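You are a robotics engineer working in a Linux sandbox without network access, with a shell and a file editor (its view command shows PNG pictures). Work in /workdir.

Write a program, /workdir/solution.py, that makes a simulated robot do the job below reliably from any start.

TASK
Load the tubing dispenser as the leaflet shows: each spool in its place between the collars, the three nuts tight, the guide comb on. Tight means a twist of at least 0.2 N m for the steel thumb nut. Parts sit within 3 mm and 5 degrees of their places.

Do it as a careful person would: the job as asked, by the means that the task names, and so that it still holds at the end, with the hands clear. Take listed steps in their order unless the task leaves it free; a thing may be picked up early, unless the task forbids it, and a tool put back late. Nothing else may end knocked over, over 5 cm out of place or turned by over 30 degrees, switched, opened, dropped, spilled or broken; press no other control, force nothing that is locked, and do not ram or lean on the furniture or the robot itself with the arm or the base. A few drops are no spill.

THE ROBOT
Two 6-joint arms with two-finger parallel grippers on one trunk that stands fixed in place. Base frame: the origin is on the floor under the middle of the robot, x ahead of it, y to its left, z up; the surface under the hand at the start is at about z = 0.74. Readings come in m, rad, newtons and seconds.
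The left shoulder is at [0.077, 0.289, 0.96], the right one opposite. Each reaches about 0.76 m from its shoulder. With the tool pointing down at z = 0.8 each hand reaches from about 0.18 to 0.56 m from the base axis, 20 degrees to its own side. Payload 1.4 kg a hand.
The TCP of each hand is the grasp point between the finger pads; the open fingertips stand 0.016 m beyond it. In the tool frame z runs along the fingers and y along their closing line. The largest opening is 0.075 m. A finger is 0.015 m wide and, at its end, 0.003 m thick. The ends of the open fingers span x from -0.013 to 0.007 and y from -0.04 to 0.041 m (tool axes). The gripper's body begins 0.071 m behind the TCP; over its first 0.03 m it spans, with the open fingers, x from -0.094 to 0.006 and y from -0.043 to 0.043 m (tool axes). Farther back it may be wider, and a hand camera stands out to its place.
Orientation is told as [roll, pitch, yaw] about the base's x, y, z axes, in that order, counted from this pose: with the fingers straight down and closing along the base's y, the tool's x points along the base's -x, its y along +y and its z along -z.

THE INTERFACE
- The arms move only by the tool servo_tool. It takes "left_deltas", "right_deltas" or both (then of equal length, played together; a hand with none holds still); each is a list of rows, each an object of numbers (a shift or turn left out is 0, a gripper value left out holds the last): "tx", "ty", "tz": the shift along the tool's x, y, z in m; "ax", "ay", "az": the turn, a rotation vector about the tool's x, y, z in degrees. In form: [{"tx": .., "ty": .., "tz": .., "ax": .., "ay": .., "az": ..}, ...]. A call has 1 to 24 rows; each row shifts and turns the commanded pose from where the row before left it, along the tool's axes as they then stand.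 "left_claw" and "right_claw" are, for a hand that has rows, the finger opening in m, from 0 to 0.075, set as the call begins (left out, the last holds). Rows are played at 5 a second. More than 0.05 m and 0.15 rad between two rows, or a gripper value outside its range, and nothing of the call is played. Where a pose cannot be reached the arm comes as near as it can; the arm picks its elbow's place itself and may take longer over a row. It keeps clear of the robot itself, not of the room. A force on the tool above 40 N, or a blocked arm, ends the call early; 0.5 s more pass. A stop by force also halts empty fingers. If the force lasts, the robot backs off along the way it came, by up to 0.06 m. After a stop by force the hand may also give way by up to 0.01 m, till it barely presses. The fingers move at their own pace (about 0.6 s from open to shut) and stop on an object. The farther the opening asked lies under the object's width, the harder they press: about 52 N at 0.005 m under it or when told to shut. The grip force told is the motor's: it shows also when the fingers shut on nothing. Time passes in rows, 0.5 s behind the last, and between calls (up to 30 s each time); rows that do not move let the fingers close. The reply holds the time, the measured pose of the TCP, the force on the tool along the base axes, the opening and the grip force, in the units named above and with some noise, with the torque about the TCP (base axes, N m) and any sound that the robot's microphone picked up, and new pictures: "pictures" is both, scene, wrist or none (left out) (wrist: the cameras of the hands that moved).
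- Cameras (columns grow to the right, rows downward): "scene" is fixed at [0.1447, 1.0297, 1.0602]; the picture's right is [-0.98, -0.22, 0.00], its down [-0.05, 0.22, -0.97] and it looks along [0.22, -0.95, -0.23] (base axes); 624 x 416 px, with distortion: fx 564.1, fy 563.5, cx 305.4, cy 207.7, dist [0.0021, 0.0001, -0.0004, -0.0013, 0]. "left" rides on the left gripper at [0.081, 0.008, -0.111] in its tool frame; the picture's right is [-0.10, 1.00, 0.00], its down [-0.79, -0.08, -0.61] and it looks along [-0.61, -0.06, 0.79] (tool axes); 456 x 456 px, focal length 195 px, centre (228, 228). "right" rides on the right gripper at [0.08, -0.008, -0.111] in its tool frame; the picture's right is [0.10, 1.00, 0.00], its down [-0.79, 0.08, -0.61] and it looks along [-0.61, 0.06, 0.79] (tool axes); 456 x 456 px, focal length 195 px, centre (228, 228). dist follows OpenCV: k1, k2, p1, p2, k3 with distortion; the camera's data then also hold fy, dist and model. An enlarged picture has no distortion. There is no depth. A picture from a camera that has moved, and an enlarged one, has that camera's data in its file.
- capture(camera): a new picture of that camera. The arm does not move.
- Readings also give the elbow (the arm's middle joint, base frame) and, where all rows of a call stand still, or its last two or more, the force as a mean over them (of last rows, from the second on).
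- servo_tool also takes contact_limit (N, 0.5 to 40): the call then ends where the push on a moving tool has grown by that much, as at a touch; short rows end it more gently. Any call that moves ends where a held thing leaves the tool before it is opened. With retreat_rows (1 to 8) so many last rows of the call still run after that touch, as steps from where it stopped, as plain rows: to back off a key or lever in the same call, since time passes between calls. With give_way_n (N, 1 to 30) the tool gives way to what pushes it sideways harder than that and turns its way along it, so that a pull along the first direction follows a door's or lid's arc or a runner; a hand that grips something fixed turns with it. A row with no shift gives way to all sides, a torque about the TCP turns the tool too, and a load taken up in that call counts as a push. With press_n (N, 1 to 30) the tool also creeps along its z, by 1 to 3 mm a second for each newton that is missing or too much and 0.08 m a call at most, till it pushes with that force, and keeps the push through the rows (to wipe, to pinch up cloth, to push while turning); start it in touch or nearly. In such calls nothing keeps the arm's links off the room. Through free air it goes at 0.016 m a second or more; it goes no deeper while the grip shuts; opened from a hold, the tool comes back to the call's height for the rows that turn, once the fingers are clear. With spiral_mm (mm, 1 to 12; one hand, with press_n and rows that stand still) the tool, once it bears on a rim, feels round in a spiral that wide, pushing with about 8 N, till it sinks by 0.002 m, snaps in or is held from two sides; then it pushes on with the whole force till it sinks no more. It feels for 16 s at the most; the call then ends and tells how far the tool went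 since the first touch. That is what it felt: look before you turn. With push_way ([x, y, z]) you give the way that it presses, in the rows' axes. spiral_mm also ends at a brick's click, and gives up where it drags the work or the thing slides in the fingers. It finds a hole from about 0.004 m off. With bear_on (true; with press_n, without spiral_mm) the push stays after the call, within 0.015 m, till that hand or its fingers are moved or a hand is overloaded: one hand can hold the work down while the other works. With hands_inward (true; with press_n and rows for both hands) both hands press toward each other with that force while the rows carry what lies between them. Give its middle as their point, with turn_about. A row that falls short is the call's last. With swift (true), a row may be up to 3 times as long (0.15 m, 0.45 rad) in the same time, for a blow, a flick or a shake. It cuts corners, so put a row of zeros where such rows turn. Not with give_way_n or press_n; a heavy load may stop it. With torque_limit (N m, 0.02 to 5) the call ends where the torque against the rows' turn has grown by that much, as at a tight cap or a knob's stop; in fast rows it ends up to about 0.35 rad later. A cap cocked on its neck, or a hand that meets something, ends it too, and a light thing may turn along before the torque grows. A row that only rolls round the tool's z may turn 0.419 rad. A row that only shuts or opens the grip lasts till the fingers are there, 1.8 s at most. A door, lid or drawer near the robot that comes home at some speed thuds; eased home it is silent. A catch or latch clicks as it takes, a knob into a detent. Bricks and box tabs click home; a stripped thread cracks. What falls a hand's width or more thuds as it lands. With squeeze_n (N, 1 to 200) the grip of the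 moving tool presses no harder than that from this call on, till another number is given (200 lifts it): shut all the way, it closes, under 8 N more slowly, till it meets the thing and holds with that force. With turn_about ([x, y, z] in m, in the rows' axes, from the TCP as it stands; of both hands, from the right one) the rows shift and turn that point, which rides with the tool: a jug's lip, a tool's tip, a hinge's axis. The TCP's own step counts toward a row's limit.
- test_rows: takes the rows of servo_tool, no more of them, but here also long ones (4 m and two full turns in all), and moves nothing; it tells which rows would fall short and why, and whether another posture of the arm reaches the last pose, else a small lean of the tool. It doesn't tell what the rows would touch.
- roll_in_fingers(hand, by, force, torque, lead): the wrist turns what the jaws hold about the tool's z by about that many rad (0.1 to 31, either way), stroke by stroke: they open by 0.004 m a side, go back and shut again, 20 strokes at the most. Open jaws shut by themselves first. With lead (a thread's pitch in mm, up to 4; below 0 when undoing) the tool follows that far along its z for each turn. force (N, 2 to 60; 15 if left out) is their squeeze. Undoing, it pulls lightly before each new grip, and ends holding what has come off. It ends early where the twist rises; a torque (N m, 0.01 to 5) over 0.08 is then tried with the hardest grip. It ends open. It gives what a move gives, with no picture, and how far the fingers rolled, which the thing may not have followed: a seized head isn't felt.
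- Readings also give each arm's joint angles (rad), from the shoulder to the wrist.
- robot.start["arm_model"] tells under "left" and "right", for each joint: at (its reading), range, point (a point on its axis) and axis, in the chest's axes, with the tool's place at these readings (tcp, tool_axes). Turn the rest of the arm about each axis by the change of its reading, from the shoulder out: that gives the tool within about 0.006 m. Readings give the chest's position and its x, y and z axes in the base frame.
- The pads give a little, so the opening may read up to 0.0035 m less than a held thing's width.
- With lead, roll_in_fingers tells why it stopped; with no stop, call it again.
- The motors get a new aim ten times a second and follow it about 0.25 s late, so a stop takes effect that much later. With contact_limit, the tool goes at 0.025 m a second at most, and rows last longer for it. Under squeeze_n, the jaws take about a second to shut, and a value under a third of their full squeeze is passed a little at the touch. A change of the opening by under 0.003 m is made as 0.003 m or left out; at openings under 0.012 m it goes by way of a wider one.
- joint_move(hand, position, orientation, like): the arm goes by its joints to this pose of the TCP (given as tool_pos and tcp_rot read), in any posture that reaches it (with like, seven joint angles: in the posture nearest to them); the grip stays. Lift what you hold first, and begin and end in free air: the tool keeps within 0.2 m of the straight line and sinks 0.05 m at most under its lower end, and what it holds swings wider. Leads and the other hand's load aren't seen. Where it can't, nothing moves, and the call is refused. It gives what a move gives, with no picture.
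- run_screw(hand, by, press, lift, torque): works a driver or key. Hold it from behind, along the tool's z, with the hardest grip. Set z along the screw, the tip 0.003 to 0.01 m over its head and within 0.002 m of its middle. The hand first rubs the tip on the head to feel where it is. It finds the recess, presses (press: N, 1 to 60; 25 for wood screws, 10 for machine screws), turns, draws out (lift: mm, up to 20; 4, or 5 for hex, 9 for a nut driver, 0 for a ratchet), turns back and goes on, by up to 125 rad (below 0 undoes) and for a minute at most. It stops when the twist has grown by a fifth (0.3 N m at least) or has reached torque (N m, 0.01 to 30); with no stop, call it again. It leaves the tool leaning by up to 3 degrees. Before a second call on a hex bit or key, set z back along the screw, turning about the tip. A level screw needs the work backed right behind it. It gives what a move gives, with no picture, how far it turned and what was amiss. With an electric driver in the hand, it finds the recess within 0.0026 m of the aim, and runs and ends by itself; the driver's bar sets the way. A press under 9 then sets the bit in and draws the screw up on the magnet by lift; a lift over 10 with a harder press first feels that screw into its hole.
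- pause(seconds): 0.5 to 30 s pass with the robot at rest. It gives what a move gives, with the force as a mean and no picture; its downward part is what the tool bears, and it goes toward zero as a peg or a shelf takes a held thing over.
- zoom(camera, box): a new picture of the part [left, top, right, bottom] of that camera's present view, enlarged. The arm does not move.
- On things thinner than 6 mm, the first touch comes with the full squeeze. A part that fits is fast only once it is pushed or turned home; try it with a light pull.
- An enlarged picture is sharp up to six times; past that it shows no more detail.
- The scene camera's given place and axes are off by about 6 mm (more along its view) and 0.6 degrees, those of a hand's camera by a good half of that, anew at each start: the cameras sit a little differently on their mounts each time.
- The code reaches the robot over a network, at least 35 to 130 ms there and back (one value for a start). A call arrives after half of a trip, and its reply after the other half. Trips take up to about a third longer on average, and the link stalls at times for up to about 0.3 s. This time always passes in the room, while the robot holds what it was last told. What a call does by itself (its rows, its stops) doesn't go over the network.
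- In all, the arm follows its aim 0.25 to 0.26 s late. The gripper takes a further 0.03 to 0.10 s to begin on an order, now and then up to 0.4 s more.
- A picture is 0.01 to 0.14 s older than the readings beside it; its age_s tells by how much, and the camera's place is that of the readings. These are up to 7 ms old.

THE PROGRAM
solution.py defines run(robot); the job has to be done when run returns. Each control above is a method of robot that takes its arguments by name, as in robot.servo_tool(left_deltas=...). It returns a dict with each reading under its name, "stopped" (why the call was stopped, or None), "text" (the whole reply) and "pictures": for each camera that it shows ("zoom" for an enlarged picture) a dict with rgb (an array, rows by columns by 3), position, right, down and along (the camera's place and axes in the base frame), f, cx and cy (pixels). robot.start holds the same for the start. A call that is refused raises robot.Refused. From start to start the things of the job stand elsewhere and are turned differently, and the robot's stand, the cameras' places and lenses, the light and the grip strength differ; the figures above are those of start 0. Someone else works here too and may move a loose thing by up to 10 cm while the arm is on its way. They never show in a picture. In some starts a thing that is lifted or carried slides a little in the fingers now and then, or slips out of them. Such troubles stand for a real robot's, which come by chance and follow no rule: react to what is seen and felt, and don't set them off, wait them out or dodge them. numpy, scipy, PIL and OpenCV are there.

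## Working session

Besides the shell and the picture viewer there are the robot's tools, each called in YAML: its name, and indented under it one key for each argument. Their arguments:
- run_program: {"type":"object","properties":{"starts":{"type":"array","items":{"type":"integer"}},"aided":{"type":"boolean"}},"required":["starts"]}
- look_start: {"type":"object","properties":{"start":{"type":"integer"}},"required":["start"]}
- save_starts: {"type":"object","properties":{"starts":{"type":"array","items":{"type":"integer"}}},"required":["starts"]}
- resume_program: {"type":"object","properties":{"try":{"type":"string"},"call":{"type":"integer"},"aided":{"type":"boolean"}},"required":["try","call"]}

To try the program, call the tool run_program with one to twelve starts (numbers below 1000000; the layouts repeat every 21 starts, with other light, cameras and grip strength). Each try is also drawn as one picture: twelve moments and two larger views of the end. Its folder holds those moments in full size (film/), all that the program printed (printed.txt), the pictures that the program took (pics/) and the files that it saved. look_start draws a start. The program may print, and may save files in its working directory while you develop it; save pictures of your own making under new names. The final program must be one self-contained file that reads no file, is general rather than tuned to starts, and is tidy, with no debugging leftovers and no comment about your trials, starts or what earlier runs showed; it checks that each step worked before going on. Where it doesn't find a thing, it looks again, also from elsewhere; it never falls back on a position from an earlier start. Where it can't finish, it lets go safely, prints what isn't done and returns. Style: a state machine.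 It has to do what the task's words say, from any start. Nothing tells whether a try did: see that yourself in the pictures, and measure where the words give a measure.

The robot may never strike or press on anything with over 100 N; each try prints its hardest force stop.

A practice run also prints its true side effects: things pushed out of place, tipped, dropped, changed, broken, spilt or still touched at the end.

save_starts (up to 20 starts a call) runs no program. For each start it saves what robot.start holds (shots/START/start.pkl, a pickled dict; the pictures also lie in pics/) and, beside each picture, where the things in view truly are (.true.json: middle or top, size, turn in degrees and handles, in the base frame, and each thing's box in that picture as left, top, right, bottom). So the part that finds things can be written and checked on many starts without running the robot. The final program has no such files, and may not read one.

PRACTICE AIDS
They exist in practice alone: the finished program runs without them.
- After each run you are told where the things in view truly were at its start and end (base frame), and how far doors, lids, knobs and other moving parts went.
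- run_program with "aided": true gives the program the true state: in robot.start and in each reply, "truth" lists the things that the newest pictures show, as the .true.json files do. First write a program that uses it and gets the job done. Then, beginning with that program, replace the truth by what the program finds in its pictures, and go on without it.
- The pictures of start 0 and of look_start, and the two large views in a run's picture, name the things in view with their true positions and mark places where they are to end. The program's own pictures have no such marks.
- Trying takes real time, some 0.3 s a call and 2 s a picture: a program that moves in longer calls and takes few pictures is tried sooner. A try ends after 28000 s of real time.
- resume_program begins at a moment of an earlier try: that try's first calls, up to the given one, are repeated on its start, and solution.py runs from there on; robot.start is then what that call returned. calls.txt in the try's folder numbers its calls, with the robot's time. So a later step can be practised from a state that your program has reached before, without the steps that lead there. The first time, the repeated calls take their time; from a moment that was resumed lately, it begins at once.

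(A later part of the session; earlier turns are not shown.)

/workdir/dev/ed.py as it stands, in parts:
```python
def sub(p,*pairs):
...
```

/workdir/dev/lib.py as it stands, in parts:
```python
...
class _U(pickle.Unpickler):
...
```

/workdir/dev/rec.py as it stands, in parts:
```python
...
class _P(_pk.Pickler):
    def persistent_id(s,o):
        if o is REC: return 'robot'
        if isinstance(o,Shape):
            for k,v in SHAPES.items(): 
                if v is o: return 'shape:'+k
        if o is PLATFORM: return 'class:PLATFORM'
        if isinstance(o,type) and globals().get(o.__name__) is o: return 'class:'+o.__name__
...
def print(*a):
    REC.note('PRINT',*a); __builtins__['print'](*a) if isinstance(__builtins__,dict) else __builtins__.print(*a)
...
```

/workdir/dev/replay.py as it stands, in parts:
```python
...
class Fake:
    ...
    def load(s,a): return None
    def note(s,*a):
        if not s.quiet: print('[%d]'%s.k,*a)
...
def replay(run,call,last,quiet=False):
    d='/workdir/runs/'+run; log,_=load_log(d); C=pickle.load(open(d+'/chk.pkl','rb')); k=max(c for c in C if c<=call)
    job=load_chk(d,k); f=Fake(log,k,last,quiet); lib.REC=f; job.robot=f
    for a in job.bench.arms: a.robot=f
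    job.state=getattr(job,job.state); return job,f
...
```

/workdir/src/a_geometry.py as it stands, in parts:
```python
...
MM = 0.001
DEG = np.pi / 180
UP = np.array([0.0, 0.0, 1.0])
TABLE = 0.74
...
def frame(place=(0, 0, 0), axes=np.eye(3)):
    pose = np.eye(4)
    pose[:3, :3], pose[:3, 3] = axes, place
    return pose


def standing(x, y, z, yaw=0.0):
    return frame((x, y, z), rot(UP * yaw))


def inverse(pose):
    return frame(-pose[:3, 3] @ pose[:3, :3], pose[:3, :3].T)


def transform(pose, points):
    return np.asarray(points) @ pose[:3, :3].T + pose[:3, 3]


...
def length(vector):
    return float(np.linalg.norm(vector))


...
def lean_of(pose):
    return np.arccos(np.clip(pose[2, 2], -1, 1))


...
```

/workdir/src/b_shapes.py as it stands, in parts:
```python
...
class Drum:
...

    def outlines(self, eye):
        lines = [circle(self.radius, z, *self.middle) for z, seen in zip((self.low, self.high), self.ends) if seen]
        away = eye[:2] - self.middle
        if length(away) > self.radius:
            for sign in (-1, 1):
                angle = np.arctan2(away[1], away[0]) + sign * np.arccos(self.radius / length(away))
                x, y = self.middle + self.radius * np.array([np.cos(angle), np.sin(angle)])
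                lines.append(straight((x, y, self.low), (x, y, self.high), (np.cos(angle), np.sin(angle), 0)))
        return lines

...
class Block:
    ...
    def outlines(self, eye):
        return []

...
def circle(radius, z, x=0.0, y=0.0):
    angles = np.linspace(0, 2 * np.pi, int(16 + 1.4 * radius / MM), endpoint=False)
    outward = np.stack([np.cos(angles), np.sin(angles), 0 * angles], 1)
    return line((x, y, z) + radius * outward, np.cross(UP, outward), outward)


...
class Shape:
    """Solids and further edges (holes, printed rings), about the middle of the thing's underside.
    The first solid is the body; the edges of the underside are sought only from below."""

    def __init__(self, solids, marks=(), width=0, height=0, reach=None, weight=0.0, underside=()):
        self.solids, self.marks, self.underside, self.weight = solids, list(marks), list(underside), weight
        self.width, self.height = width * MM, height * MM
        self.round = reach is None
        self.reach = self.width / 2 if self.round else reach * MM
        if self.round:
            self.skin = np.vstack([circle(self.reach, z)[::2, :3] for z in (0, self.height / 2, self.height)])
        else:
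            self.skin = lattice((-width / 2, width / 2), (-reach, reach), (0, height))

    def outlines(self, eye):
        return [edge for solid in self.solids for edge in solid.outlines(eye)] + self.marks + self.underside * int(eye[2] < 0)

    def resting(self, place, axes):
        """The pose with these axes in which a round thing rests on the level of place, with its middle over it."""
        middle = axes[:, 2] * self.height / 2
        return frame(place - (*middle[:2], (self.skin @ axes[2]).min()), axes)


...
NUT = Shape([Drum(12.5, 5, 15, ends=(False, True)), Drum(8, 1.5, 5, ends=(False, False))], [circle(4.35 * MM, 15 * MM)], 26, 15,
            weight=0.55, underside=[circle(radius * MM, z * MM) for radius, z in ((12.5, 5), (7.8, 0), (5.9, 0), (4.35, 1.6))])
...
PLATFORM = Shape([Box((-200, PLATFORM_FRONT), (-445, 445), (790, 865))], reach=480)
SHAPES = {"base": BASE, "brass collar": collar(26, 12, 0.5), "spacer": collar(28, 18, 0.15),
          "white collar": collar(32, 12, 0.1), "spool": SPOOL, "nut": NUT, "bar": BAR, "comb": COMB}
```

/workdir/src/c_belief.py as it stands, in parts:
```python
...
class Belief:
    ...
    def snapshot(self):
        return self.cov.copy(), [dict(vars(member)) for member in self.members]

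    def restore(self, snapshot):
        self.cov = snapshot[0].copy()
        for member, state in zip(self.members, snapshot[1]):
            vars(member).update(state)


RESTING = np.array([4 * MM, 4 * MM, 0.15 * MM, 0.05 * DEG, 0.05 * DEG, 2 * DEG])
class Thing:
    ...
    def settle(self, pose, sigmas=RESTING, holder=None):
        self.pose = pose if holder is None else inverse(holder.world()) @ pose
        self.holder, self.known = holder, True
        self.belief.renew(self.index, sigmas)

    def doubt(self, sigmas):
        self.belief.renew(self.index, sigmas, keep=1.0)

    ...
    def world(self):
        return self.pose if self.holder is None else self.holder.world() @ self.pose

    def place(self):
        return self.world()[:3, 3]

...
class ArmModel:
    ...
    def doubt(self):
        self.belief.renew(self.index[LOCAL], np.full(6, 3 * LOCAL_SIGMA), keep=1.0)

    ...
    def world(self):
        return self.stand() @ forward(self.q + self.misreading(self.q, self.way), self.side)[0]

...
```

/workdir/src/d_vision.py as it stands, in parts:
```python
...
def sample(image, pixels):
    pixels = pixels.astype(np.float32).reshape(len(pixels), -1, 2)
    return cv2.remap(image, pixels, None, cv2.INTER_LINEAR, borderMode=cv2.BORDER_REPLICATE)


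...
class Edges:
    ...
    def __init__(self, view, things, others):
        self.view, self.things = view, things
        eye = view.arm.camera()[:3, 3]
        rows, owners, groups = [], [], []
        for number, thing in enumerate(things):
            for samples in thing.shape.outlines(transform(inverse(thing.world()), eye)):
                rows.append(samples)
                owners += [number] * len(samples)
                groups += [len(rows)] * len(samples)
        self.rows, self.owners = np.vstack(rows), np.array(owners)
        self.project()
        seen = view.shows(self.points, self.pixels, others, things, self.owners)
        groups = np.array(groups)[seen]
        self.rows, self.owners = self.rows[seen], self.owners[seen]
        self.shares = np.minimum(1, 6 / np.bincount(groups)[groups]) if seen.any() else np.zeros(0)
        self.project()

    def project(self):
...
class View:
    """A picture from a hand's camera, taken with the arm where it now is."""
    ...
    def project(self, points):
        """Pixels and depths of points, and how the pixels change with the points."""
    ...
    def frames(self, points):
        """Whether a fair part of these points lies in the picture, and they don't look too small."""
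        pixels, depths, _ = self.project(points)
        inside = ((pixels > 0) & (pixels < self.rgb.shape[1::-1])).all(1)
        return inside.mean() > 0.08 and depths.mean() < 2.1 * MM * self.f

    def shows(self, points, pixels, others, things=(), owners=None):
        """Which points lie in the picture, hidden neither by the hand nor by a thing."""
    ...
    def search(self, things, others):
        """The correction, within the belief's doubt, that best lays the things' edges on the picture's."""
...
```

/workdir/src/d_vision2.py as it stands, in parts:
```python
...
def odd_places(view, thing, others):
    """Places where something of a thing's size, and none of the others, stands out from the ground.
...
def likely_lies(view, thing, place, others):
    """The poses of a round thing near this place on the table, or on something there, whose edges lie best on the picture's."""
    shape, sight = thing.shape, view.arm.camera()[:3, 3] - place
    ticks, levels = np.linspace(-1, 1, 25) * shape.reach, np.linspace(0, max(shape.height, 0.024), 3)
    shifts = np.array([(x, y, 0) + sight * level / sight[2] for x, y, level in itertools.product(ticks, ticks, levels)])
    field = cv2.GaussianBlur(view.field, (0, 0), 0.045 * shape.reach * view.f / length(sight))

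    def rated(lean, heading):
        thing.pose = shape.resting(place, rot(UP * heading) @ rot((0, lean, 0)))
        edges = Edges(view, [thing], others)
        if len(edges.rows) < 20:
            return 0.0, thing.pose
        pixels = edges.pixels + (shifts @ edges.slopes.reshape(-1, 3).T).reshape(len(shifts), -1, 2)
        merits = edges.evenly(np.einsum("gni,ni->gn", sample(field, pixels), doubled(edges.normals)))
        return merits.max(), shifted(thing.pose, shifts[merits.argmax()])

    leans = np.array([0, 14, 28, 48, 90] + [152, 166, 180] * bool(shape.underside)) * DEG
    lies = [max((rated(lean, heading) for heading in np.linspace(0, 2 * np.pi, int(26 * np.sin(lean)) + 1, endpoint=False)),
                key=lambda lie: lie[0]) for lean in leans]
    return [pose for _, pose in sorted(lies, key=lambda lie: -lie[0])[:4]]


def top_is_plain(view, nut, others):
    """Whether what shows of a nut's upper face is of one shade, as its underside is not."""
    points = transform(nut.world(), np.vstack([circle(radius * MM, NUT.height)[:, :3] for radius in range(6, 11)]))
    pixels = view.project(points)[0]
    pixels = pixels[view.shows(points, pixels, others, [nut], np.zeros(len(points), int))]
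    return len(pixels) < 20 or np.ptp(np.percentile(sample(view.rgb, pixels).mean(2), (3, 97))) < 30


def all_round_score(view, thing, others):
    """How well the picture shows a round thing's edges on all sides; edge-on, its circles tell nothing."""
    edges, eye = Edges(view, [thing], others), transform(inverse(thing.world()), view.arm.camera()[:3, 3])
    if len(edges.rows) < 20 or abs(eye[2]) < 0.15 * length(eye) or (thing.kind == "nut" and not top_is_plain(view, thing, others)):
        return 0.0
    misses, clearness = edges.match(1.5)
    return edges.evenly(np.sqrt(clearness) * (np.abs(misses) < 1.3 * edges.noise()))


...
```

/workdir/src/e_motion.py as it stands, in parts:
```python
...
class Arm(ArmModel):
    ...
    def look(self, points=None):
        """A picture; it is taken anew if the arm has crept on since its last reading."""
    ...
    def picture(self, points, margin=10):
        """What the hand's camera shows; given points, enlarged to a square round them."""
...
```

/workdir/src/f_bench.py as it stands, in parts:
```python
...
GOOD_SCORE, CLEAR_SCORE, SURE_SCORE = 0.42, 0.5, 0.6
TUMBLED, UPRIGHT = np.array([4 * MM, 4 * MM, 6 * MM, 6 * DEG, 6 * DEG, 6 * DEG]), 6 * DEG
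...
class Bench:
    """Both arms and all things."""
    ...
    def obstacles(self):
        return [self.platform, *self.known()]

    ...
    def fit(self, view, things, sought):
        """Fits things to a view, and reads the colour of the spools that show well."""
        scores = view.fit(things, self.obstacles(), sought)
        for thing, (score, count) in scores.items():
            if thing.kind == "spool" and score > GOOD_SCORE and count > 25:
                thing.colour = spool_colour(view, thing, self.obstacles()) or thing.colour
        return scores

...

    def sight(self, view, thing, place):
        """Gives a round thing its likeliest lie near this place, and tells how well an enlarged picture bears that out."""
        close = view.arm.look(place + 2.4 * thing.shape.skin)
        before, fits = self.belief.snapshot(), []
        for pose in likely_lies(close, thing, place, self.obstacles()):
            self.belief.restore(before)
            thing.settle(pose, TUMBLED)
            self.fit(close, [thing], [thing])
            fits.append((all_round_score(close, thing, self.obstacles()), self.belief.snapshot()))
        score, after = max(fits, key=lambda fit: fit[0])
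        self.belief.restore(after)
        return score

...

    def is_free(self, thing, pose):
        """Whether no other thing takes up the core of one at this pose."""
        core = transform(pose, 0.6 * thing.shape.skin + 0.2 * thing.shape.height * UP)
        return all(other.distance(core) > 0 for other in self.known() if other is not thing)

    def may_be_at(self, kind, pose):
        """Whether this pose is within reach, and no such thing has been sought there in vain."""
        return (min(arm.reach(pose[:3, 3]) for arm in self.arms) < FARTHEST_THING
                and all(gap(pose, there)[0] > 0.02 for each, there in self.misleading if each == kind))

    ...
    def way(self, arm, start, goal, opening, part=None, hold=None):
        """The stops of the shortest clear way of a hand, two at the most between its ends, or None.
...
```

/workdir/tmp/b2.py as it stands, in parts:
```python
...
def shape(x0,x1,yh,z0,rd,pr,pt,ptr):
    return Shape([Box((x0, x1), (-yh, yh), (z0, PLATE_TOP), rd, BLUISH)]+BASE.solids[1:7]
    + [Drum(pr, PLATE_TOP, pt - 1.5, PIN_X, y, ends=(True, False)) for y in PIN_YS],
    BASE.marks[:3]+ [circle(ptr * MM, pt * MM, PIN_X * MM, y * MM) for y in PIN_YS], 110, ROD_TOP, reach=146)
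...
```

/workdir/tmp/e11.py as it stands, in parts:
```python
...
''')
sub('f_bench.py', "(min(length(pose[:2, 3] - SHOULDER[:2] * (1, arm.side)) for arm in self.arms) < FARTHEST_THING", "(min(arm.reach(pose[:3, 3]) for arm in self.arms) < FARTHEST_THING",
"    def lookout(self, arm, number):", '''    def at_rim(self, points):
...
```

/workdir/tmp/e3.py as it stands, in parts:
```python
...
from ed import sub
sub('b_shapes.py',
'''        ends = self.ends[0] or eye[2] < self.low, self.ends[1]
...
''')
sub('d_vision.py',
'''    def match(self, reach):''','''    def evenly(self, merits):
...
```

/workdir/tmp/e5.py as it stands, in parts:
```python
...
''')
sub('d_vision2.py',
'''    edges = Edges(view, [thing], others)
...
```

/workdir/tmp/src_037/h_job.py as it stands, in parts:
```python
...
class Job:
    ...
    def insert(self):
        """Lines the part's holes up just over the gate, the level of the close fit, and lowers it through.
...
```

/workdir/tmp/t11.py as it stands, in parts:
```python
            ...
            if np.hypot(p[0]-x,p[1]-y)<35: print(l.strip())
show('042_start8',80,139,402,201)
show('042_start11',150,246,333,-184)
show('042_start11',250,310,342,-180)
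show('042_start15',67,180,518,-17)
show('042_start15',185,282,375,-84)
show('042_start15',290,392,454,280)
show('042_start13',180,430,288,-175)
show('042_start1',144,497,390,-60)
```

View /workdir/tmp/b.png

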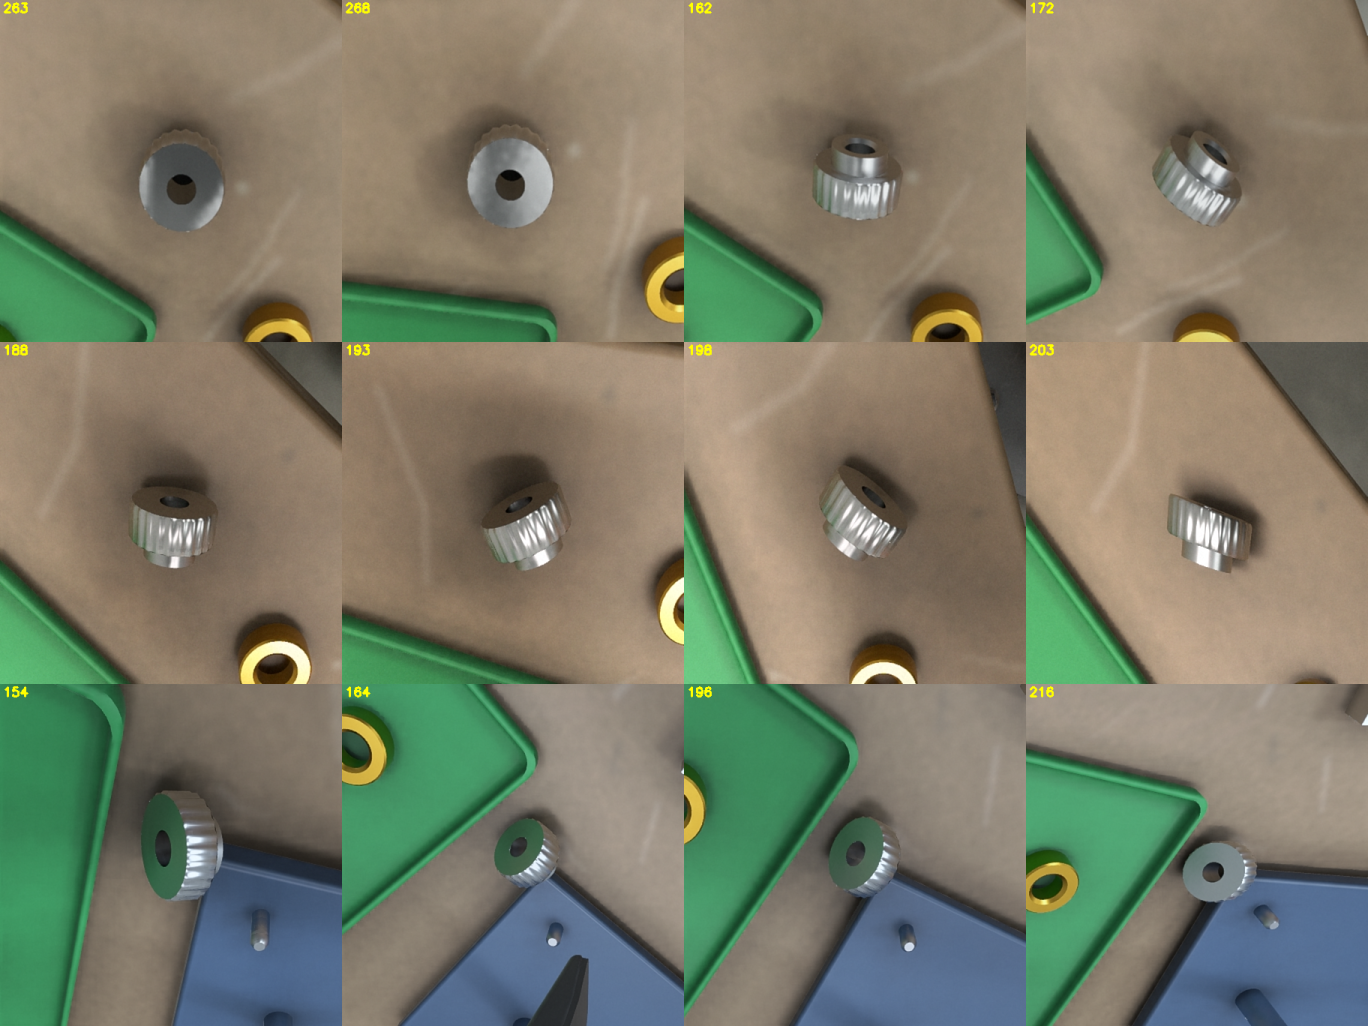

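```bash
cd /workdir; cat dev/replay.py; cat tmp/nw.py | head -40; ls tmp/*.py | tr '\n' ' '
```

```text
# replay(run, call): job at the checkpoint, wired to a robot that gives the logged replies
import sys; sys.path.insert(0,'/workdir/dev')
import lib
from lib import *
class Done(Exception): pass
class Fake:
    class Refused(Exception): pass
    def __init__(s,log,k,last,quiet=False): s.log,s.k,s.last=log,k,last; s.notes=[]; s.state=''; s.quiet=quiet
    def n(s): return s.k
    def load(s,a): return None
    def note(s,*a):
        if not s.quiet: print('[%d]'%s.k,*a)
    def __getattr__(s,n):
        if n.startswith('__'): raise AttributeError(n)
        def g(**kw):
            if s.k>=s.last: raise Done()
            s.k+=1; name,_,r=s.log[s.k]
            assert name==n,(s.k,name,n)
            r=dict(r); r['pictures']={k:with_rgb(p) for k,p in r.get('pictures',{}).items()}
            return r
        return g
def replay(run,call,last,quiet=False):
    d='/workdir/runs/'+run; log,_=load_log(d); C=pickle.load(open(d+'/chk.pkl','rb')); k=max(c for c in C if c<=call)
    job=load_chk(d,k); f=Fake(log,k,last,quiet); lib.REC=f; job.robot=f
    for a in job.bench.arms: a.robot=f
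    job.state=getattr(job,job.state); return job,f
def go(job):
    try: job.run()
    except Done: pass
def model(view,things,others,k=2):
    im=cv2.resize(view.rgb,None,fx=k,fy=k,interpolation=cv2.INTER_CUBIC); e=Edges(view,things,others)
    for u,v in e.pixels: cv2.circle(im,(int((u+.5)*k),int((v+.5)*k)),1,(0,255,0),-1)
    return im
import sys; sys.path.insert(0,'dev')
from replay import *
import lib
run,call=sys.argv[1],int(sys.argv[2])
d='runs/'+run; C=pickle.load(open(d+'/chk.pkl','rb')); print([(k,v[0]) for k,v in C.items() if abs(k-call)<12])
job=load_chk(d,call); lib.REC=Fake(None,0,0,True)
b=job.bench; arm=job.plan.arm; part=arm.load()
start=arm.hand(); goal=job.hand_for(job.goal(job.planner.rise(job.seat()))) if job.plan.aim=='seat' else job.hand_for(lifted(job.plan.goal.pose,HOVER))
load=transform(inverse(start),part.skin())
print('base',b.base.place(),yaw_of(b.base.world())/DEG,'start',start[:3,3],'goal',goal[:3,3], 'q',arm.solve(start),arm.solve(goal))
def parts(hand):
    body=transform(hand,BODY_SKIN)
    def who(p,ign=(),most=0.03):
        r=[(t.distance(p),t.kind) for t in b.obstacles() if t not in ign and t.holder not in b.arms]
        m=min(r); return '%s %.0f'%(m[1],m[0]*1000)
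    return 'z %.0f | body %s | fingers %s | load %s | elbow %.0f | links %s | spare %.0f'%((body[:,2].min()-TRAY_RIM)*1000,who(body),who(transform(hand,finger_skin(arm.opening))),who(transform(hand,load)),b.elbow_room(arm,hand)*1000,who(skeleton(hand,arm.side),[b.platform]),arm.solve(hand)[1]*1000)
print('start',parts(start)); print('goal',parts(goal))
for nm,h in (('s',start),('m',between(start,goal,.5)),('g',goal)):
    for s in arm.above(h): print(nm,s[:3,3],parts(s))
print('direct')
for p in arm.route(start,goal): print(p[:3,3],parts(p))
tmp/b1.py tmp/b2.py tmp/b3.py tmp/b4.py tmp/c1.py tmp/c2.py tmp/c3.py tmp/d31.py tmp/d7.py tmp/d8.py tmp/drift.py tmp/e1.py tmp/e10.py tmp/e11.py tmp/e2.py tmp/e3.py tmp/e4.py tmp/e5.py tmp/fixlog.py tmp/inn.py tmp/k.py tmp/l1.py tmp/l2.py tmp/l3.py tmp/l4.py tmp/l5.py tmp/l6.py tmp/l7.py tmp/lag.py tmp/lag2.py tmp/lag3.py tmp/lie.py tmp/lie2.py tmp/lie3.py tmp/lie4.py tmp/mnt.py tmp/mnt2.py tmp/nw.py tmp/o3.py tmp/p1.py tmp/p2.py tmp/q1.py tmp/q10.py tmp/q2.py tmp/q3.py tmp/q4.py tmp/q5.py tmp/q6.py tmp/q7.py tmp/q8.py tmp/q9.py tmp/r1.py tmp/r39.py tmp/r39b.py tmp/rideoff.py tmp/s2.py tmp/sw.py tmp/syn.py tmp/t0.py tmp/t1.py tmp/t10.py tmp/t11.py tmp/w1.py tmp/x1.py tmp/y1.py tmp/y2.py tmp/z1.py tmp/z10.py tmp/z2.py tmp/z3.py tmp/z4.py tmp/z5.py tmp/z6.py tmp/z7.py tmp/z8.py tmp/z9.py 
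```

```bash
cd /workdir; cat > tmp/t12.py <<'EOF'
import sys; sys.path.insert(0,'dev')
from replay import *
import lib, copy
CASES=[('042_start8',80,139,(402,201),(0,0,1)),('042_start11',150,246,(339,-179),(.92,.39,0)),('042_start11',250,310,(342,-180),(0,0,1)),
('042_start15',67,100,(518,-16),(0,0,-1)),('042_start15',185,282,(379,-82),(.85,.53,0)),('042_start15',290,392,(454,280),(0,0,1)),
('042_start13',178,275,(280,-176),(-.88,-.47,0)),('042_start13',283,389,(280,-178),(-.88,-.47,0)),('042_start1',144,242,(378,-67),None),
('042_start13',106,132,(518,-74),(0,0,-1)),('042_start13',138,171,(279,-179),(0,0,-1)),('042_start8',314,382,(402,-160),(0,0,-1)),('042_start8',388,426,(294,-133),None),
('042_start8',432,507,(407,-159),None),('042_start8',512,546,(306,-123),(0,0,-1)),('042_start8',552,627,(394,-171),None),('042_start11',118,144,(484,-142),(0,0,-1)),('042_start11',382,423,(522,-205),None),
('042_start7',293,320,(459,-144),None),('042_start7',370,405,(381,402),None),('042_start18',143,190,(548,-164),(0,0,1)),('042_start18',196,254,(422,164),(0,0,1)),('042_start7',141,199,(494,-208),(0,0,1))]
class P(pickle.Pickler):
    def persistent_id(s,o):
        if isinstance(o,Fake): return 'robot'
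        if isinstance(o,lib.Shape):
            for k,v in lib.SHAPES.items():
                if v is o: return 'shape:'+k
        if o is lib.PLATFORM: return 'class:PLATFORM'
        if isinstance(o,type) and getattr(lib,o.__name__,None) is o: return 'class:'+o.__name__
out=[]
for run,a,b,at,axis in CASES:
    C=pickle.load(open('runs/'+run+'/chk.pkl','rb')); ks=[k for k,v in C.items() if v[0]=='search' and a-3<=k<=b]
    if not ks: print('none',run,a); continue
    job,f=replay(run,ks[0],b,True); items=[]
    def sight(self,view,thing,place):
        pic=view.arm.picture(place+2.4*thing.shape.skin)
        if thing.kind=='nut' and np.hypot(*(place[:2]*1000-at))<40:
            g=io.BytesIO(); keep=[x.reply for x in self.arms]
            for x in self.arms: x.reply=None
            P(g).dump((self,view.arm,thing,place,pic)); items.append((f.k,g.getvalue()))
            for x,k in zip(self.arms,keep): x.reply=k
        return 0.0
    lib.Bench.sight=sight
    try: job.search()
    except (Done,AssertionError,KeyError,lib.Trouble) as e: pass
    print(run,ks[0],[k for k,_ in items],flush=True); out.append((run,at,axis,items))
pickle.dump(out,open('tmp/nuts.pkl','wb'))
EOF
time python3 tmp/t12.py
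```

```text
042_start8 87 [97, 124, 139]
042_start11 159 [162, 167, 172, 177, 209, 224, 229]
042_start11 260 [263, 268, 273, 278, 310]
042_start15 68 [76, 90]
042_start15 195 [198, 203, 208, 213, 229, 245, 250, 260, 265]
042_start15 296 [299, 351, 387, 392]
042_start13 185 [188, 193, 198, 203, 235, 255, 260]
042_start13 292 [295, 300, 306, 310, 328, 342, 362, 367]
042_start1 145 [153, 154, 163, 164, 179, 196, 201, 210, 216, 220, 225, 240, 241]
042_start13 107 [110, 115]
042_start13 146 [149, 154]
042_start8 315 [333, 365]
042_start8 396 [399, 404, 409]
042_start8 440 [443, 448, 453, 458, 490]
042_start8 521 [524, 529]
042_start8 560 [563, 568, 573, 578, 610]
042_start11 119 [122, 127]
042_start11 383 [386, 391, 396, 401, 403, 406]
042_start7 294 [298, 303]
042_start7 377 [382, 387]
042_start18 144 [147]
042_start18 204 [217, 238, 254]
042_start7 142 [145, 150, 155, 160, 181]
real	4m38.196s
user	6m23.285s
sys	0m4.914s
```

```bash
cd /workdir; cat > tmp/t13.py <<'EOF'
import sys; sys.path.insert(0,'dev')
from replay import *
import lib
lib.REC=Fake(None,0,0,True)
D=pickle.load(open('tmp/nuts.pkl','rb'))
for run,at,axis,items in D:
    if axis is None or axis[2]==0: continue
    for k,blob in items:
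        B,arm,thing,place,pic=lib._U(io.BytesIO(blob)).load(); v=View(arm,pic)
        thing.settle(standing(at[0]/1000,at[1]/1000,TABLE-(0.003 if axis[2]<0 else 0)),TUMBLED); s=B.fit(v,[thing],[thing])[thing]
        pts=transform(thing.world(), np.vstack([circle(r*MM, NUT.height)[:, :3] for r in range(6, 11)]))
        px,d,_=v.project(pts); g=np.hypot(sample(v.dx,px).mean(2),sample(v.dy,px).mean(2)).ravel(); sc=v.f*MM/d.mean()
        print(run,k,'up' if axis[2]>0 else 'DOWN','%.2f/%d'%s,'lean %.0f'%(lean_of(thing.world())/DEG),'range %.0f'%np.ptp(np.percentile(sample(v.rgb,px).mean(2),(3,97))),'px/mm %.1f'%sc,'grad',np.percentile(g,(50,80,90,95)),'per mm',np.percentile(g,90)*sc)
EOF
time python3 tmp/t13.py
```

```text
042_start8 97 up 0.86/61 lean 7 range 111 px/mm 4.6 grad [1.2  1.71 2.24 2.76] per mm 10.213341463589538
042_start8 124 up 0.95/61 lean 1 range 15 px/mm 3.9 grad [0.39 0.61 0.78 0.84] per mm 3.0308863911803634
042_start8 139 up 0.93/61 lean 1 range 11 px/mm 2.8 grad [0.88 1.27 1.45 1.63] per mm 4.074978103331282
042_start11 263 up 0.89/61 lean 2 range 62 px/mm 4.5 grad [0.57 2.2  4.82 5.8 ] per mm 21.601324126938295
042_start11 268 up 0.96/61 lean 1 range 83 px/mm 4.5 grad [1.38 2.44 2.79 3.16] per mm 12.572686981622192
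042_start11 273 up 0.94/61 lean 3 range 75 px/mm 4.5 grad [1.62 2.91 3.45 4.05] per mm 15.576055071287568
042_start11 278 up 0.98/61 lean 1 range 4 px/mm 4.1 grad [0.36 0.57 0.68 0.74] per mm 2.817823206361628
042_start11 310 up 1.00/61 lean 1 range 3 px/mm 4.1 grad [0.42 0.62 0.76 0.79] per mm 3.1083080465381316
042_start15 76 DOWN 0.66/61 lean 0 range 175 px/mm 4.5 grad [ 1.29 12.69 18.62 23.93] per mm 83.53544183116114
042_start15 90 DOWN 0.53/61 lean 12 range 95 px/mm 4.7 grad [ 1.22  4.5   6.72 10.01] per mm 31.910988817880686
042_start15 299 up 1.00/61 lean 1 range 60 px/mm 4.5 grad [0.95 1.66 2.05 2.36] per mm 9.326760854870807
042_start15 351 up 0.90/29 lean 3 range 92 px/mm 2.6 grad [ 2.13  9.56 16.47 19.87] per mm 42.84815160868368
042_start15 387 up 0.95/61 lean 1 range 7 px/mm 3.5 grad [0.75 1.05 1.22 1.35] per mm 4.248116133016747
042_start15 392 up 0.96/61 lean 0 range 8 px/mm 2.8 grad [0.74 1.06 1.33 1.46] per mm 3.7192661485721867
042_start13 110 DOWN 0.71/61 lean 0 range 179 px/mm 4.5 grad [ 2.31 14.41 20.27 28.14] per mm 90.60096952494966
042_start13 115 DOWN 0.66/61 lean 0 range 158 px/mm 4.3 grad [ 2.01 14.35 24.06 34.53] per mm 104.56006664789658
042_start13 149 DOWN 0.56/61 lean 7 range 106 px/mm 4.5 grad [ 1.49  5.39  8.8  12.27] per mm 39.39258207904514
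042_start13 154 DOWN 0.71/61 lean 1 range 145 px/mm 4.4 grad [ 3.63  9.4  14.14 16.48] per mm 61.95027253574445
042_start8 333 DOWN 0.65/61 lean 1 range 150 px/mm 3.7 grad [ 3.59 17.8  27.88 32.83] per mm 102.56002441295391
042_start8 365 DOWN 0.66/61 lean 1 range 162 px/mm 3.8 grad [ 2.46 18.28 37.95 42.39] per mm 142.6198798622577
042_start8 524 DOWN 0.61/61 lean 10 range 183 px/mm 4.5 grad [ 2.27  9.53 14.49 24.16] per mm 65.40928517045596
042_start8 529 DOWN 0.65/61 lean 2 range 194 px/mm 4.5 grad [ 3.53 16.95 30.67 45.34] per mm 139.43832379376667
042_start11 122 DOWN 0.69/61 lean 1 range 158 px/mm 4.2 grad [ 2.58 21.75 31.6  38.39] per mm 132.78161176176607
042_start11 127 DOWN 0.75/61 lean 1 range 123 px/mm 5.0 grad [ 1.08  9.05 28.48 38.5 ] per mm 143.18940846673746
042_start18 147 up 0.95/61 lean 1 range 54 px/mm 4.7 grad [0.93 1.8  2.21 2.43] per mm 10.431692244009502
042_start18 217 up 0.96/61 lean 1 range 45 px/mm 4.7 grad [0.61 0.91 1.02 1.15] per mm 4.797610589186151
042_start18 238 up 0.95/61 lean 0 range 16 px/mm 3.7 grad [0.85 1.37 1.63 1.8 ] per mm 6.001815589629716
042_start18 254 up 0.95/61 lean 1 range 4 px/mm 2.9 grad [0.28 0.49 0.57 0.85] per mm 1.643893141607425
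042_start7 145 up 1.00/61 lean 1 range 52 px/mm 4.5 grad [0.62 1.   1.23 1.43] per mm 5.533357583701312
042_start7 150 up 1.00/61 lean 1 range 68 px/mm 4.5 grad [0.62 1.05 1.24 1.47] per mm 5.571321786066184
042_start7 155 up 1.00/61 lean 2 range 54 px/mm 4.4 grad [0.7  1.32 1.51 1.77] per mm 6.6800597987857255
042_start7 160 up 0.98/61 lean 1 range 8 px/mm 3.5 grad [0.26 0.43 0.52 0.6 ] per mm 1.8145282223012396
042_start7 181 up 0.85/61 lean 1 range 6 px/mm 3.6 grad [0.64 0.94 1.14 1.25] per mm 4.089316203802569
real	0m4.506s
user	0m7.917s
sys	0m0.319s
```

```bash
cd /workdir; cat > tmp/e12.py <<'EOF'
import sys; sys.path.insert(0,'/workdir/dev')
from ed import sub
sub('d_vision2.py', ('    """Whether what shows of a nut','def all_round_score'), '''    """Whether what shows of a nut's upper face is free of sharp edges, as its underside is not."""
    points = transform(nut.world(), np.vstack([circle(radius * MM, NUT.height)[:, :3] for radius in range(6, 11)]))
    pixels, depths, _ = view.project(points)
    pixels = pixels[view.shows(points, pixels, others, [nut], np.zeros(len(points), int))]
    if len(pixels) < 20:
        return True
    slopes = np.hypot(sample(view.dx, pixels).mean(2), sample(view.dy, pixels).mean(2))
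    return np.percentile(slopes, 90) * view.f * MM / depths.mean() < 26


''', "[0, 14, 28, 48, 90]", "[0, 14, 28, 48, 69, 90]")
sub('b_shapes.py', ("    def outlines(self, eye):\n        return [edge for solid","    def resting"), '''    def outlines(self, eye, fallen):
        from_below = eye[2] < 0.6 * length(eye) * fallen
        return [edge for solid in self.solids for edge in solid.outlines(eye)] + self.marks + self.underside * int(from_below)

''', "the edges of the underside are sought only from below.", "the edges of the underside are sought only from below, or on a thing that lies.")
sub('d_vision.py', "thing.shape.outlines(transform(inverse(thing.world()), eye))", "thing.shape.outlines(transform(inverse(thing.world()), eye), thing.fallen)")
sub('f_bench.py', ("    def sight(self, view, thing, place):","    def is_free("), '''    def lies(self, view, thing, place, guesses):
        """The lies of a round thing near this place that an enlarged picture bears out, the likeliest first,
        each as its pose and the belief that goes with it."""
        close = view.arm.look(place + 2.4 * thing.shape.skin)
        before, fits = self.belief.snapshot(), []
        near = [pose for pose in guesses if length(pose[:2, 3] - place[:2]) < 1.5 * thing.shape.width]
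        for pose in near[-4:] + likely_lies(close, thing, place, self.obstacles()):
            thing.settle(pose, TUMBLED)
            self.fit(close, [thing], [thing])
            score = all_round_score(close, thing, self.obstacles())
            REC.note("   lie", score, transform(thing.world(), UP * thing.shape.height / 2) / MM, thing.world()[:3, 2] * 100) if score > 0.35 else None
            if score > GOOD_SCORE and self.is_free(thing, thing.world()):
                fits.append((score, thing.world(), self.belief.snapshot()))
            self.belief.restore(before)
        return [fit[1:] for fit in sorted(fits, key=lambda fit: -fit[0])]

    def seek_fallen(self, view, thing, guesses):
        """Looks for a round thing that may lie in any way. It is found when its likeliest lie agrees with one of
        the guesses, which are what earlier views have borne out."""
        others, earlier = [other for other in self.obstacles() if other is not self.base], list(guesses)
        places = [np.array([*pose[:2, 3], TABLE]) for pose in earlier[-1:] if view.frames(transform(pose, thing.shape.skin))]
        places += [place for place in odd_places(view, thing, others) if all(length(place - there) > 0.015 for there in places)]
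        for place in [place for place in places if self.may_be_at(thing.kind, frame(place))][:3]:
            lies = self.lies(view, thing, place, earlier)
            if lies and any(thing.shape.lies_alike(lies[0][0], pose) for pose in earlier):
                self.belief.restore(lies[0][1])
                if lean_of(thing.world()) < UPRIGHT:
                    thing.settle(frame(thing.place()), RESTING + (0, 0, 3 * MM, 0, 0, 0))
                thing.doubt(TUMBLED / 2 * (lean_of(thing.world()) > 0))
                return
            guesses += [pose for pose, _ in lies[1::-1]]

''')
sub('b_shapes.py', "    def resting(self, place, axes):", '''    def lies_alike(self, first, second):
        """Whether a round thing looks about the same in these two poses."""
        middles, cos = [transform(pose, UP * self.height / 2) for pose in (first, second)], first[:3, 2] @ second[:3, 2]
        return length(np.subtract(*middles)) < 0.015 and (cos if self.underside else abs(cos)) > 0.96

    def resting(self, place, axes):''')
EOF
python3 tmp/e12.py
cat > tmp/t14.py <<'EOF'
import sys; sys.path.insert(0,'dev')
from replay import *
import lib
lib.REC=Fake(None,0,0,True)
D=pickle.load(open('tmp/nuts.pkl','rb'))[int(sys.argv[1])::2]
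for run,at,axis,items in D:
    guesses=[]; print('---',run,at,axis,flush=True)
    for k,blob in items[:6]:
        B,arm,thing,place,pic=lib._U(io.BytesIO(blob)).load(); v=View(arm,pic); arm.look=lambda pts: v
        S=[]; old=lib.all_round_score
        def sc(view,t,o): s=old(view,t,o); S.append((s,t.world()[:3,2])); return s
        lib.all_round_score=sc; lies=B.lies(v,thing,place,guesses); lib.all_round_score=old
        ok=lies and any(thing.shape.lies_alike(lies[0][0],p) for p in guesses)
        print(k,'ACCEPT' if ok else '      ',' '.join('%.2f%s'%(s,(a*10).round().astype(int)) for s,a in sorted(S,key=lambda x:-x[0])[:4]),flush=True)
        if ok: break
        guesses+=[p for p,_ in lies[1::-1]]
EOF
export OMP_NUM_THREADS=1 OPENBLAS_NUM_THREADS=1; time (python3 tmp/t14.py 0 > tmp/o0.txt & python3 tmp/t14.py 1 > tmp/o1.txt; wait); cat tmp/o0.txt tmp/o1.txt
```

```text
--- 042_start8 (402, 201) (0, 0, 1)
97        0.73[ 1  1 10] 0.73[-5  4  8] 0.71[ 0  1 10] 0.38[-5  2  9]
124 ACCEPT 0.81[ 0  0 10] 0.81[ 0  0 10] 0.80[ 0  0 10] 0.73[-8 -4  4]
--- 042_start11 (342, -180) (0, 0, 1)
263        0.76[ 0  0 10] 0.75[ 0  0 10] 0.56[-6 -3  7] 0.32[-4 -1  9]
268 ACCEPT 0.84[ 0  0 10] 0.84[ 0  0 10] 0.84[ 0 -1 10] 0.82[ 0  0 10]
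--- 042_start15 (379, -82) (0.85, 0.53, 0)
198        0.33[-3 -1 -9] 0.32[-1 -4 -9] 0.00[9 4 2] 0.00[ 5 -8 -1]
203        0.00[8 5 3] 0.00[-6  5  6] 0.00[ 5 -8  2] 0.00[-2 -1 10]
208        0.28[ -1  -1 -10] 0.00[ 8 -6  0] 0.00[-6  0  8] 0.00[9 4 3]
213        0.00[-7  0  7] 0.00[-1 -2 10] 0.00[-1  4  9] 0.00[-8 -4  5]
229        0.29[ 7 -7  0] 0.20[  2   2 -10] 0.00[ 4 -2  9] 0.00[6 4 7]
245        0.00[-7 -2  7] 0.00[-8 -5  4] 0.00[-2  1 10] 0.00[-5  4  8]
--- 042_start13 (280, -176) (-0.88, -0.47, 0)
188        0.32[ -2   1 -10] 0.29[-3  3 -9] 0.00[ 4 -2  9] 0.00[ 5 -9  0]
193        0.34[  0  -2 -10] 0.14[-9 -3  4] 0.00[ 4 -9  0] 0.00[ 1 -8  6]
198        0.30[  0   2 -10] 0.00[ 6 -5  7] 0.00[ 5 -8  4] 0.00[ 5 -8 -1]
203        0.00[-9 -5  0] 0.00[-4  9  3] 0.00[-5 -2  9] 0.00[5 5 7]
235        0.00[ 5 -9  1] 0.00[ 4 -6  7] 0.00[-3  9  2] 0.00[-2 -5  9]
255        0.37[ -2  -1 -10] 0.35[  0   1 -10] 0.00[1 9 4] 0.00[1 5 9]
--- 042_start1 (378, -67) None
153        0.10[-4 -8  4] 0.06[ 1 -2 10] 0.00[  0 -10  -1] 0.00[ 8 -1  6]
154        0.55[-1 -8  5] 0.53[-2 -9  5] 0.22[ 3 -4 -9] 0.00[-2  0 10]
163        0.48[-3  7  6] 0.08[-2 -9  4] 0.02[4 2 9] 0.00[  0 -10  -2]
164 ACCEPT 0.72[-1 -9  5] 0.71[-1 -9  5] 0.69[-3  7  6] 0.68[-1 -9  5]
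--- 042_start13 (279, -179) (0, 0, -1)
149        0.45[  0   0 -10] 0.42[  0   1 -10] 0.00[-2 -3  9] 0.00[-1 -3 10]
154 ACCEPT 0.53[  0   0 -10] 0.52[  0   0 -10] 0.00[-1 -3 10] 0.00[ 0  0 10]
--- 042_start8 (294, -133) None
399        0.46[-8 -6  0] 0.32[-3  2 -9] 0.30[ -1   2 -10] 0.00[-1  0 10]
404 ACCEPT 0.47[-8 -6  0] 0.00[ 6 -8  2] 0.00[1 4 9] 0.00[-6  7  3]
--- 042_start8 (306, -123) (0, 0, -1)
524        0.52[  0   0 -10] 0.00[ 1  1 10] 0.00[-5 -2  9] 0.00[-7 -6  5]
529 ACCEPT 0.52[  0   0 -10] 0.50[  0   0 -10] 0.48[  0   0 -10] 0.00[ 2  0 10]
--- 042_start11 (484, -142) (0, 0, -1)
122        0.48[  0   0 -10] 0.36[ 2  3 -9] 0.00[-2 -2 10] 0.00[-2 -2 10]
127 ACCEPT 0.46[  0   0 -10] 0.45[  0   0 -10] 0.00[-1 -1 10] 0.00[-4  2  9]
--- 042_start7 (459, -144) None
298        0.54[ 4 -4 -8] 0.37[  2   0 -10] 0.00[-4  6  7] 0.00[-3  4  8]
303 ACCEPT 0.59[ 4 -4 -8] 0.56[ 4 -4 -8] 0.00[-5  1  9] 0.00[-5 -6  7]
--- 042_start18 (548, -164) (0, 0, 1)
147        0.86[ 0  0 10] 0.86[ 0  0 10] 0.58[-6 -2  7] 0.35[-5 -1  8]
--- 042_start7 (494, -208) (0, 0, 1)
145        0.87[ 0  0 10] 0.87[ 0 -1 10] 0.59[-6 -2  8] 0.25[-5  3  8]
150 ACCEPT 0.87[ 0  0 10] 0.87[ 0  0 10] 0.87[ 0  0 10] 0.87[ 0 -1 10]
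--- 042_start11 (339, -179) (0.92, 0.39, 0)
162        0.40[9 4 0] 0.34[ -2  -2 -10] 0.32[-1 -4 -9] 0.00[ 3 -7  7]
167        0.50[9 4 0] 0.00[8 4 4] 0.00[-2 -4  9] 0.00[-6  5  7]
172 ACCEPT 0.45[9 4 0] 0.00[ 6 -8 -1] 0.00[9 4 3] 0.00[-5  2  9]
--- 042_start15 (518, -16) (0, 0, -1)
76        0.54[  0   0 -10] 0.54[  0   0 -10] 0.00[ 0  0 10] 0.00[-7 -4  6]
90 ACCEPT 0.46[  0   0 -10] 0.45[  0   0 -10] 0.44[  0   0 -10] 0.43[  0   0 -10]
--- 042_start15 (454, 280) (0, 0, 1)
299        0.87[ 0  0 10] 0.87[ 0  1 10] 0.73[-6  0  8] 0.45[-4  3  9]
351 ACCEPT 0.59[ 0  0 10] 0.54[ 0  0 10] 0.52[ 0  0 10] 0.34[  1   2 -10]
--- 042_start13 (280, -178) (-0.88, -0.47, 0)
295        0.32[  2  -2 -10] 0.32[-4  4 -8] 0.00[-4  9  0] 0.00[ 4 -1  9]
300        0.00[ 4 -9  1] 0.00[9 4 3] 0.00[ 2  2 10] 0.00[-2  7  7]
306        0.26[  1   2 -10] 0.00[ 5 -5  7] 0.00[ 6 -8  0] 0.00[ 5 -8  3]
310        0.31[ -2   0 -10] 0.00[ 4 -6  7] 0.00[ 3 -9  3] 0.00[-9 -4 -1]
328        0.00[ 2 -7  7] 0.00[ 0 10 -2] 0.00[5 8 4] 0.00[-5  2  8]
342        0.00[ 4 -9  1] 0.00[-3  9  4] 0.00[ 6 -1  8] 0.00[4 6 7]
--- 042_start13 (518, -74) (0, 0, -1)
110        0.55[  0   0 -10] 0.00[-2 -4  9] 0.00[-6 -5  7] 0.00[ 1  0 10]
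115 ACCEPT 0.56[  0   0 -10] 0.56[  0   0 -10] 0.00[ 0  0 10] 0.00[-4 -1  9]
--- 042_start8 (402, -160) (0, 0, -1)
333        0.55[  0   0 -10] 0.00[-5  1  9] 0.00[-3  1 10] 0.00[-6  4  7]
365 ACCEPT 0.50[  0   0 -10] 0.47[  0   0 -10] 0.00[-3  0 10] 0.00[ 0  0 10]
--- 042_start8 (407, -159) None
443        0.33[  0  -3 -10] 0.00[1 4 9] 0.00[-2 -4  9] 0.00[  3 -10   0]
448        0.40[-9 -4  0] 0.00[-4  8  4] 0.00[2 3 9] 0.00[1 5 9]
453        0.22[-4  9 -1] 0.00[-8  0  6] 0.00[1 3 9] 0.00[ 4 -3  9]
458        0.54[-9 -4  0] 0.38[ -1  -3 -10] 0.00[-9 -2  4] 0.00[3 3 9]
490 ACCEPT 0.64[-9 -4  0] 0.60[-9 -4  0] 0.28[ -1  -1 -10] 0.00[1 5 9]
--- 042_start8 (394, -171) None
563        0.36[-2 -5 -8] 0.32[-2 -4 -9] 0.00[  3 -10   0] 0.00[9 4 2]
568        0.48[9 4 0] 0.00[9 4 4] 0.00[-5 -5  7] 0.00[-4  3  9]
573 ACCEPT 0.48[9 3 0] 0.00[ 5 -9 -1] 0.00[-4  2  9] 0.00[-6 -4  7]
--- 042_start11 (522, -205) None
386        0.59[-8 -6  0] 0.00[ 1  3 10] 0.00[-9 -4  4] 0.00[-2  7  7]
391 ACCEPT 0.43[-8 -6  0] 0.33[-8 -6  0] 0.27[ 3 -4 -9] 0.00[ 5 -7  4]
--- 042_start7 (381, 402) None
382        0.46[  0   0 -10] 0.00[-1 -3 10] 0.00[-5 -1  9] 0.00[-7 -4  7]
387 ACCEPT 0.56[  0   0 -10] 0.54[  0   0 -10] 0.00[-4  3  9] 0.00[-1  0 10]
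--- 042_start18 (422, 164) (0, 0, 1)
217        0.79[ 0  0 10] 0.64[ 0  0 10] 0.54[ -2 -10   0] 0.20[-1 -5  9]
238 ACCEPT 0.78[ 0  0 10] 0.78[ 0  0 10] 0.78[ 0  0 10] 0.75[ 0  0 10]
real	0m52.568s
user	1m38.812s
sys	0m0.695s
```

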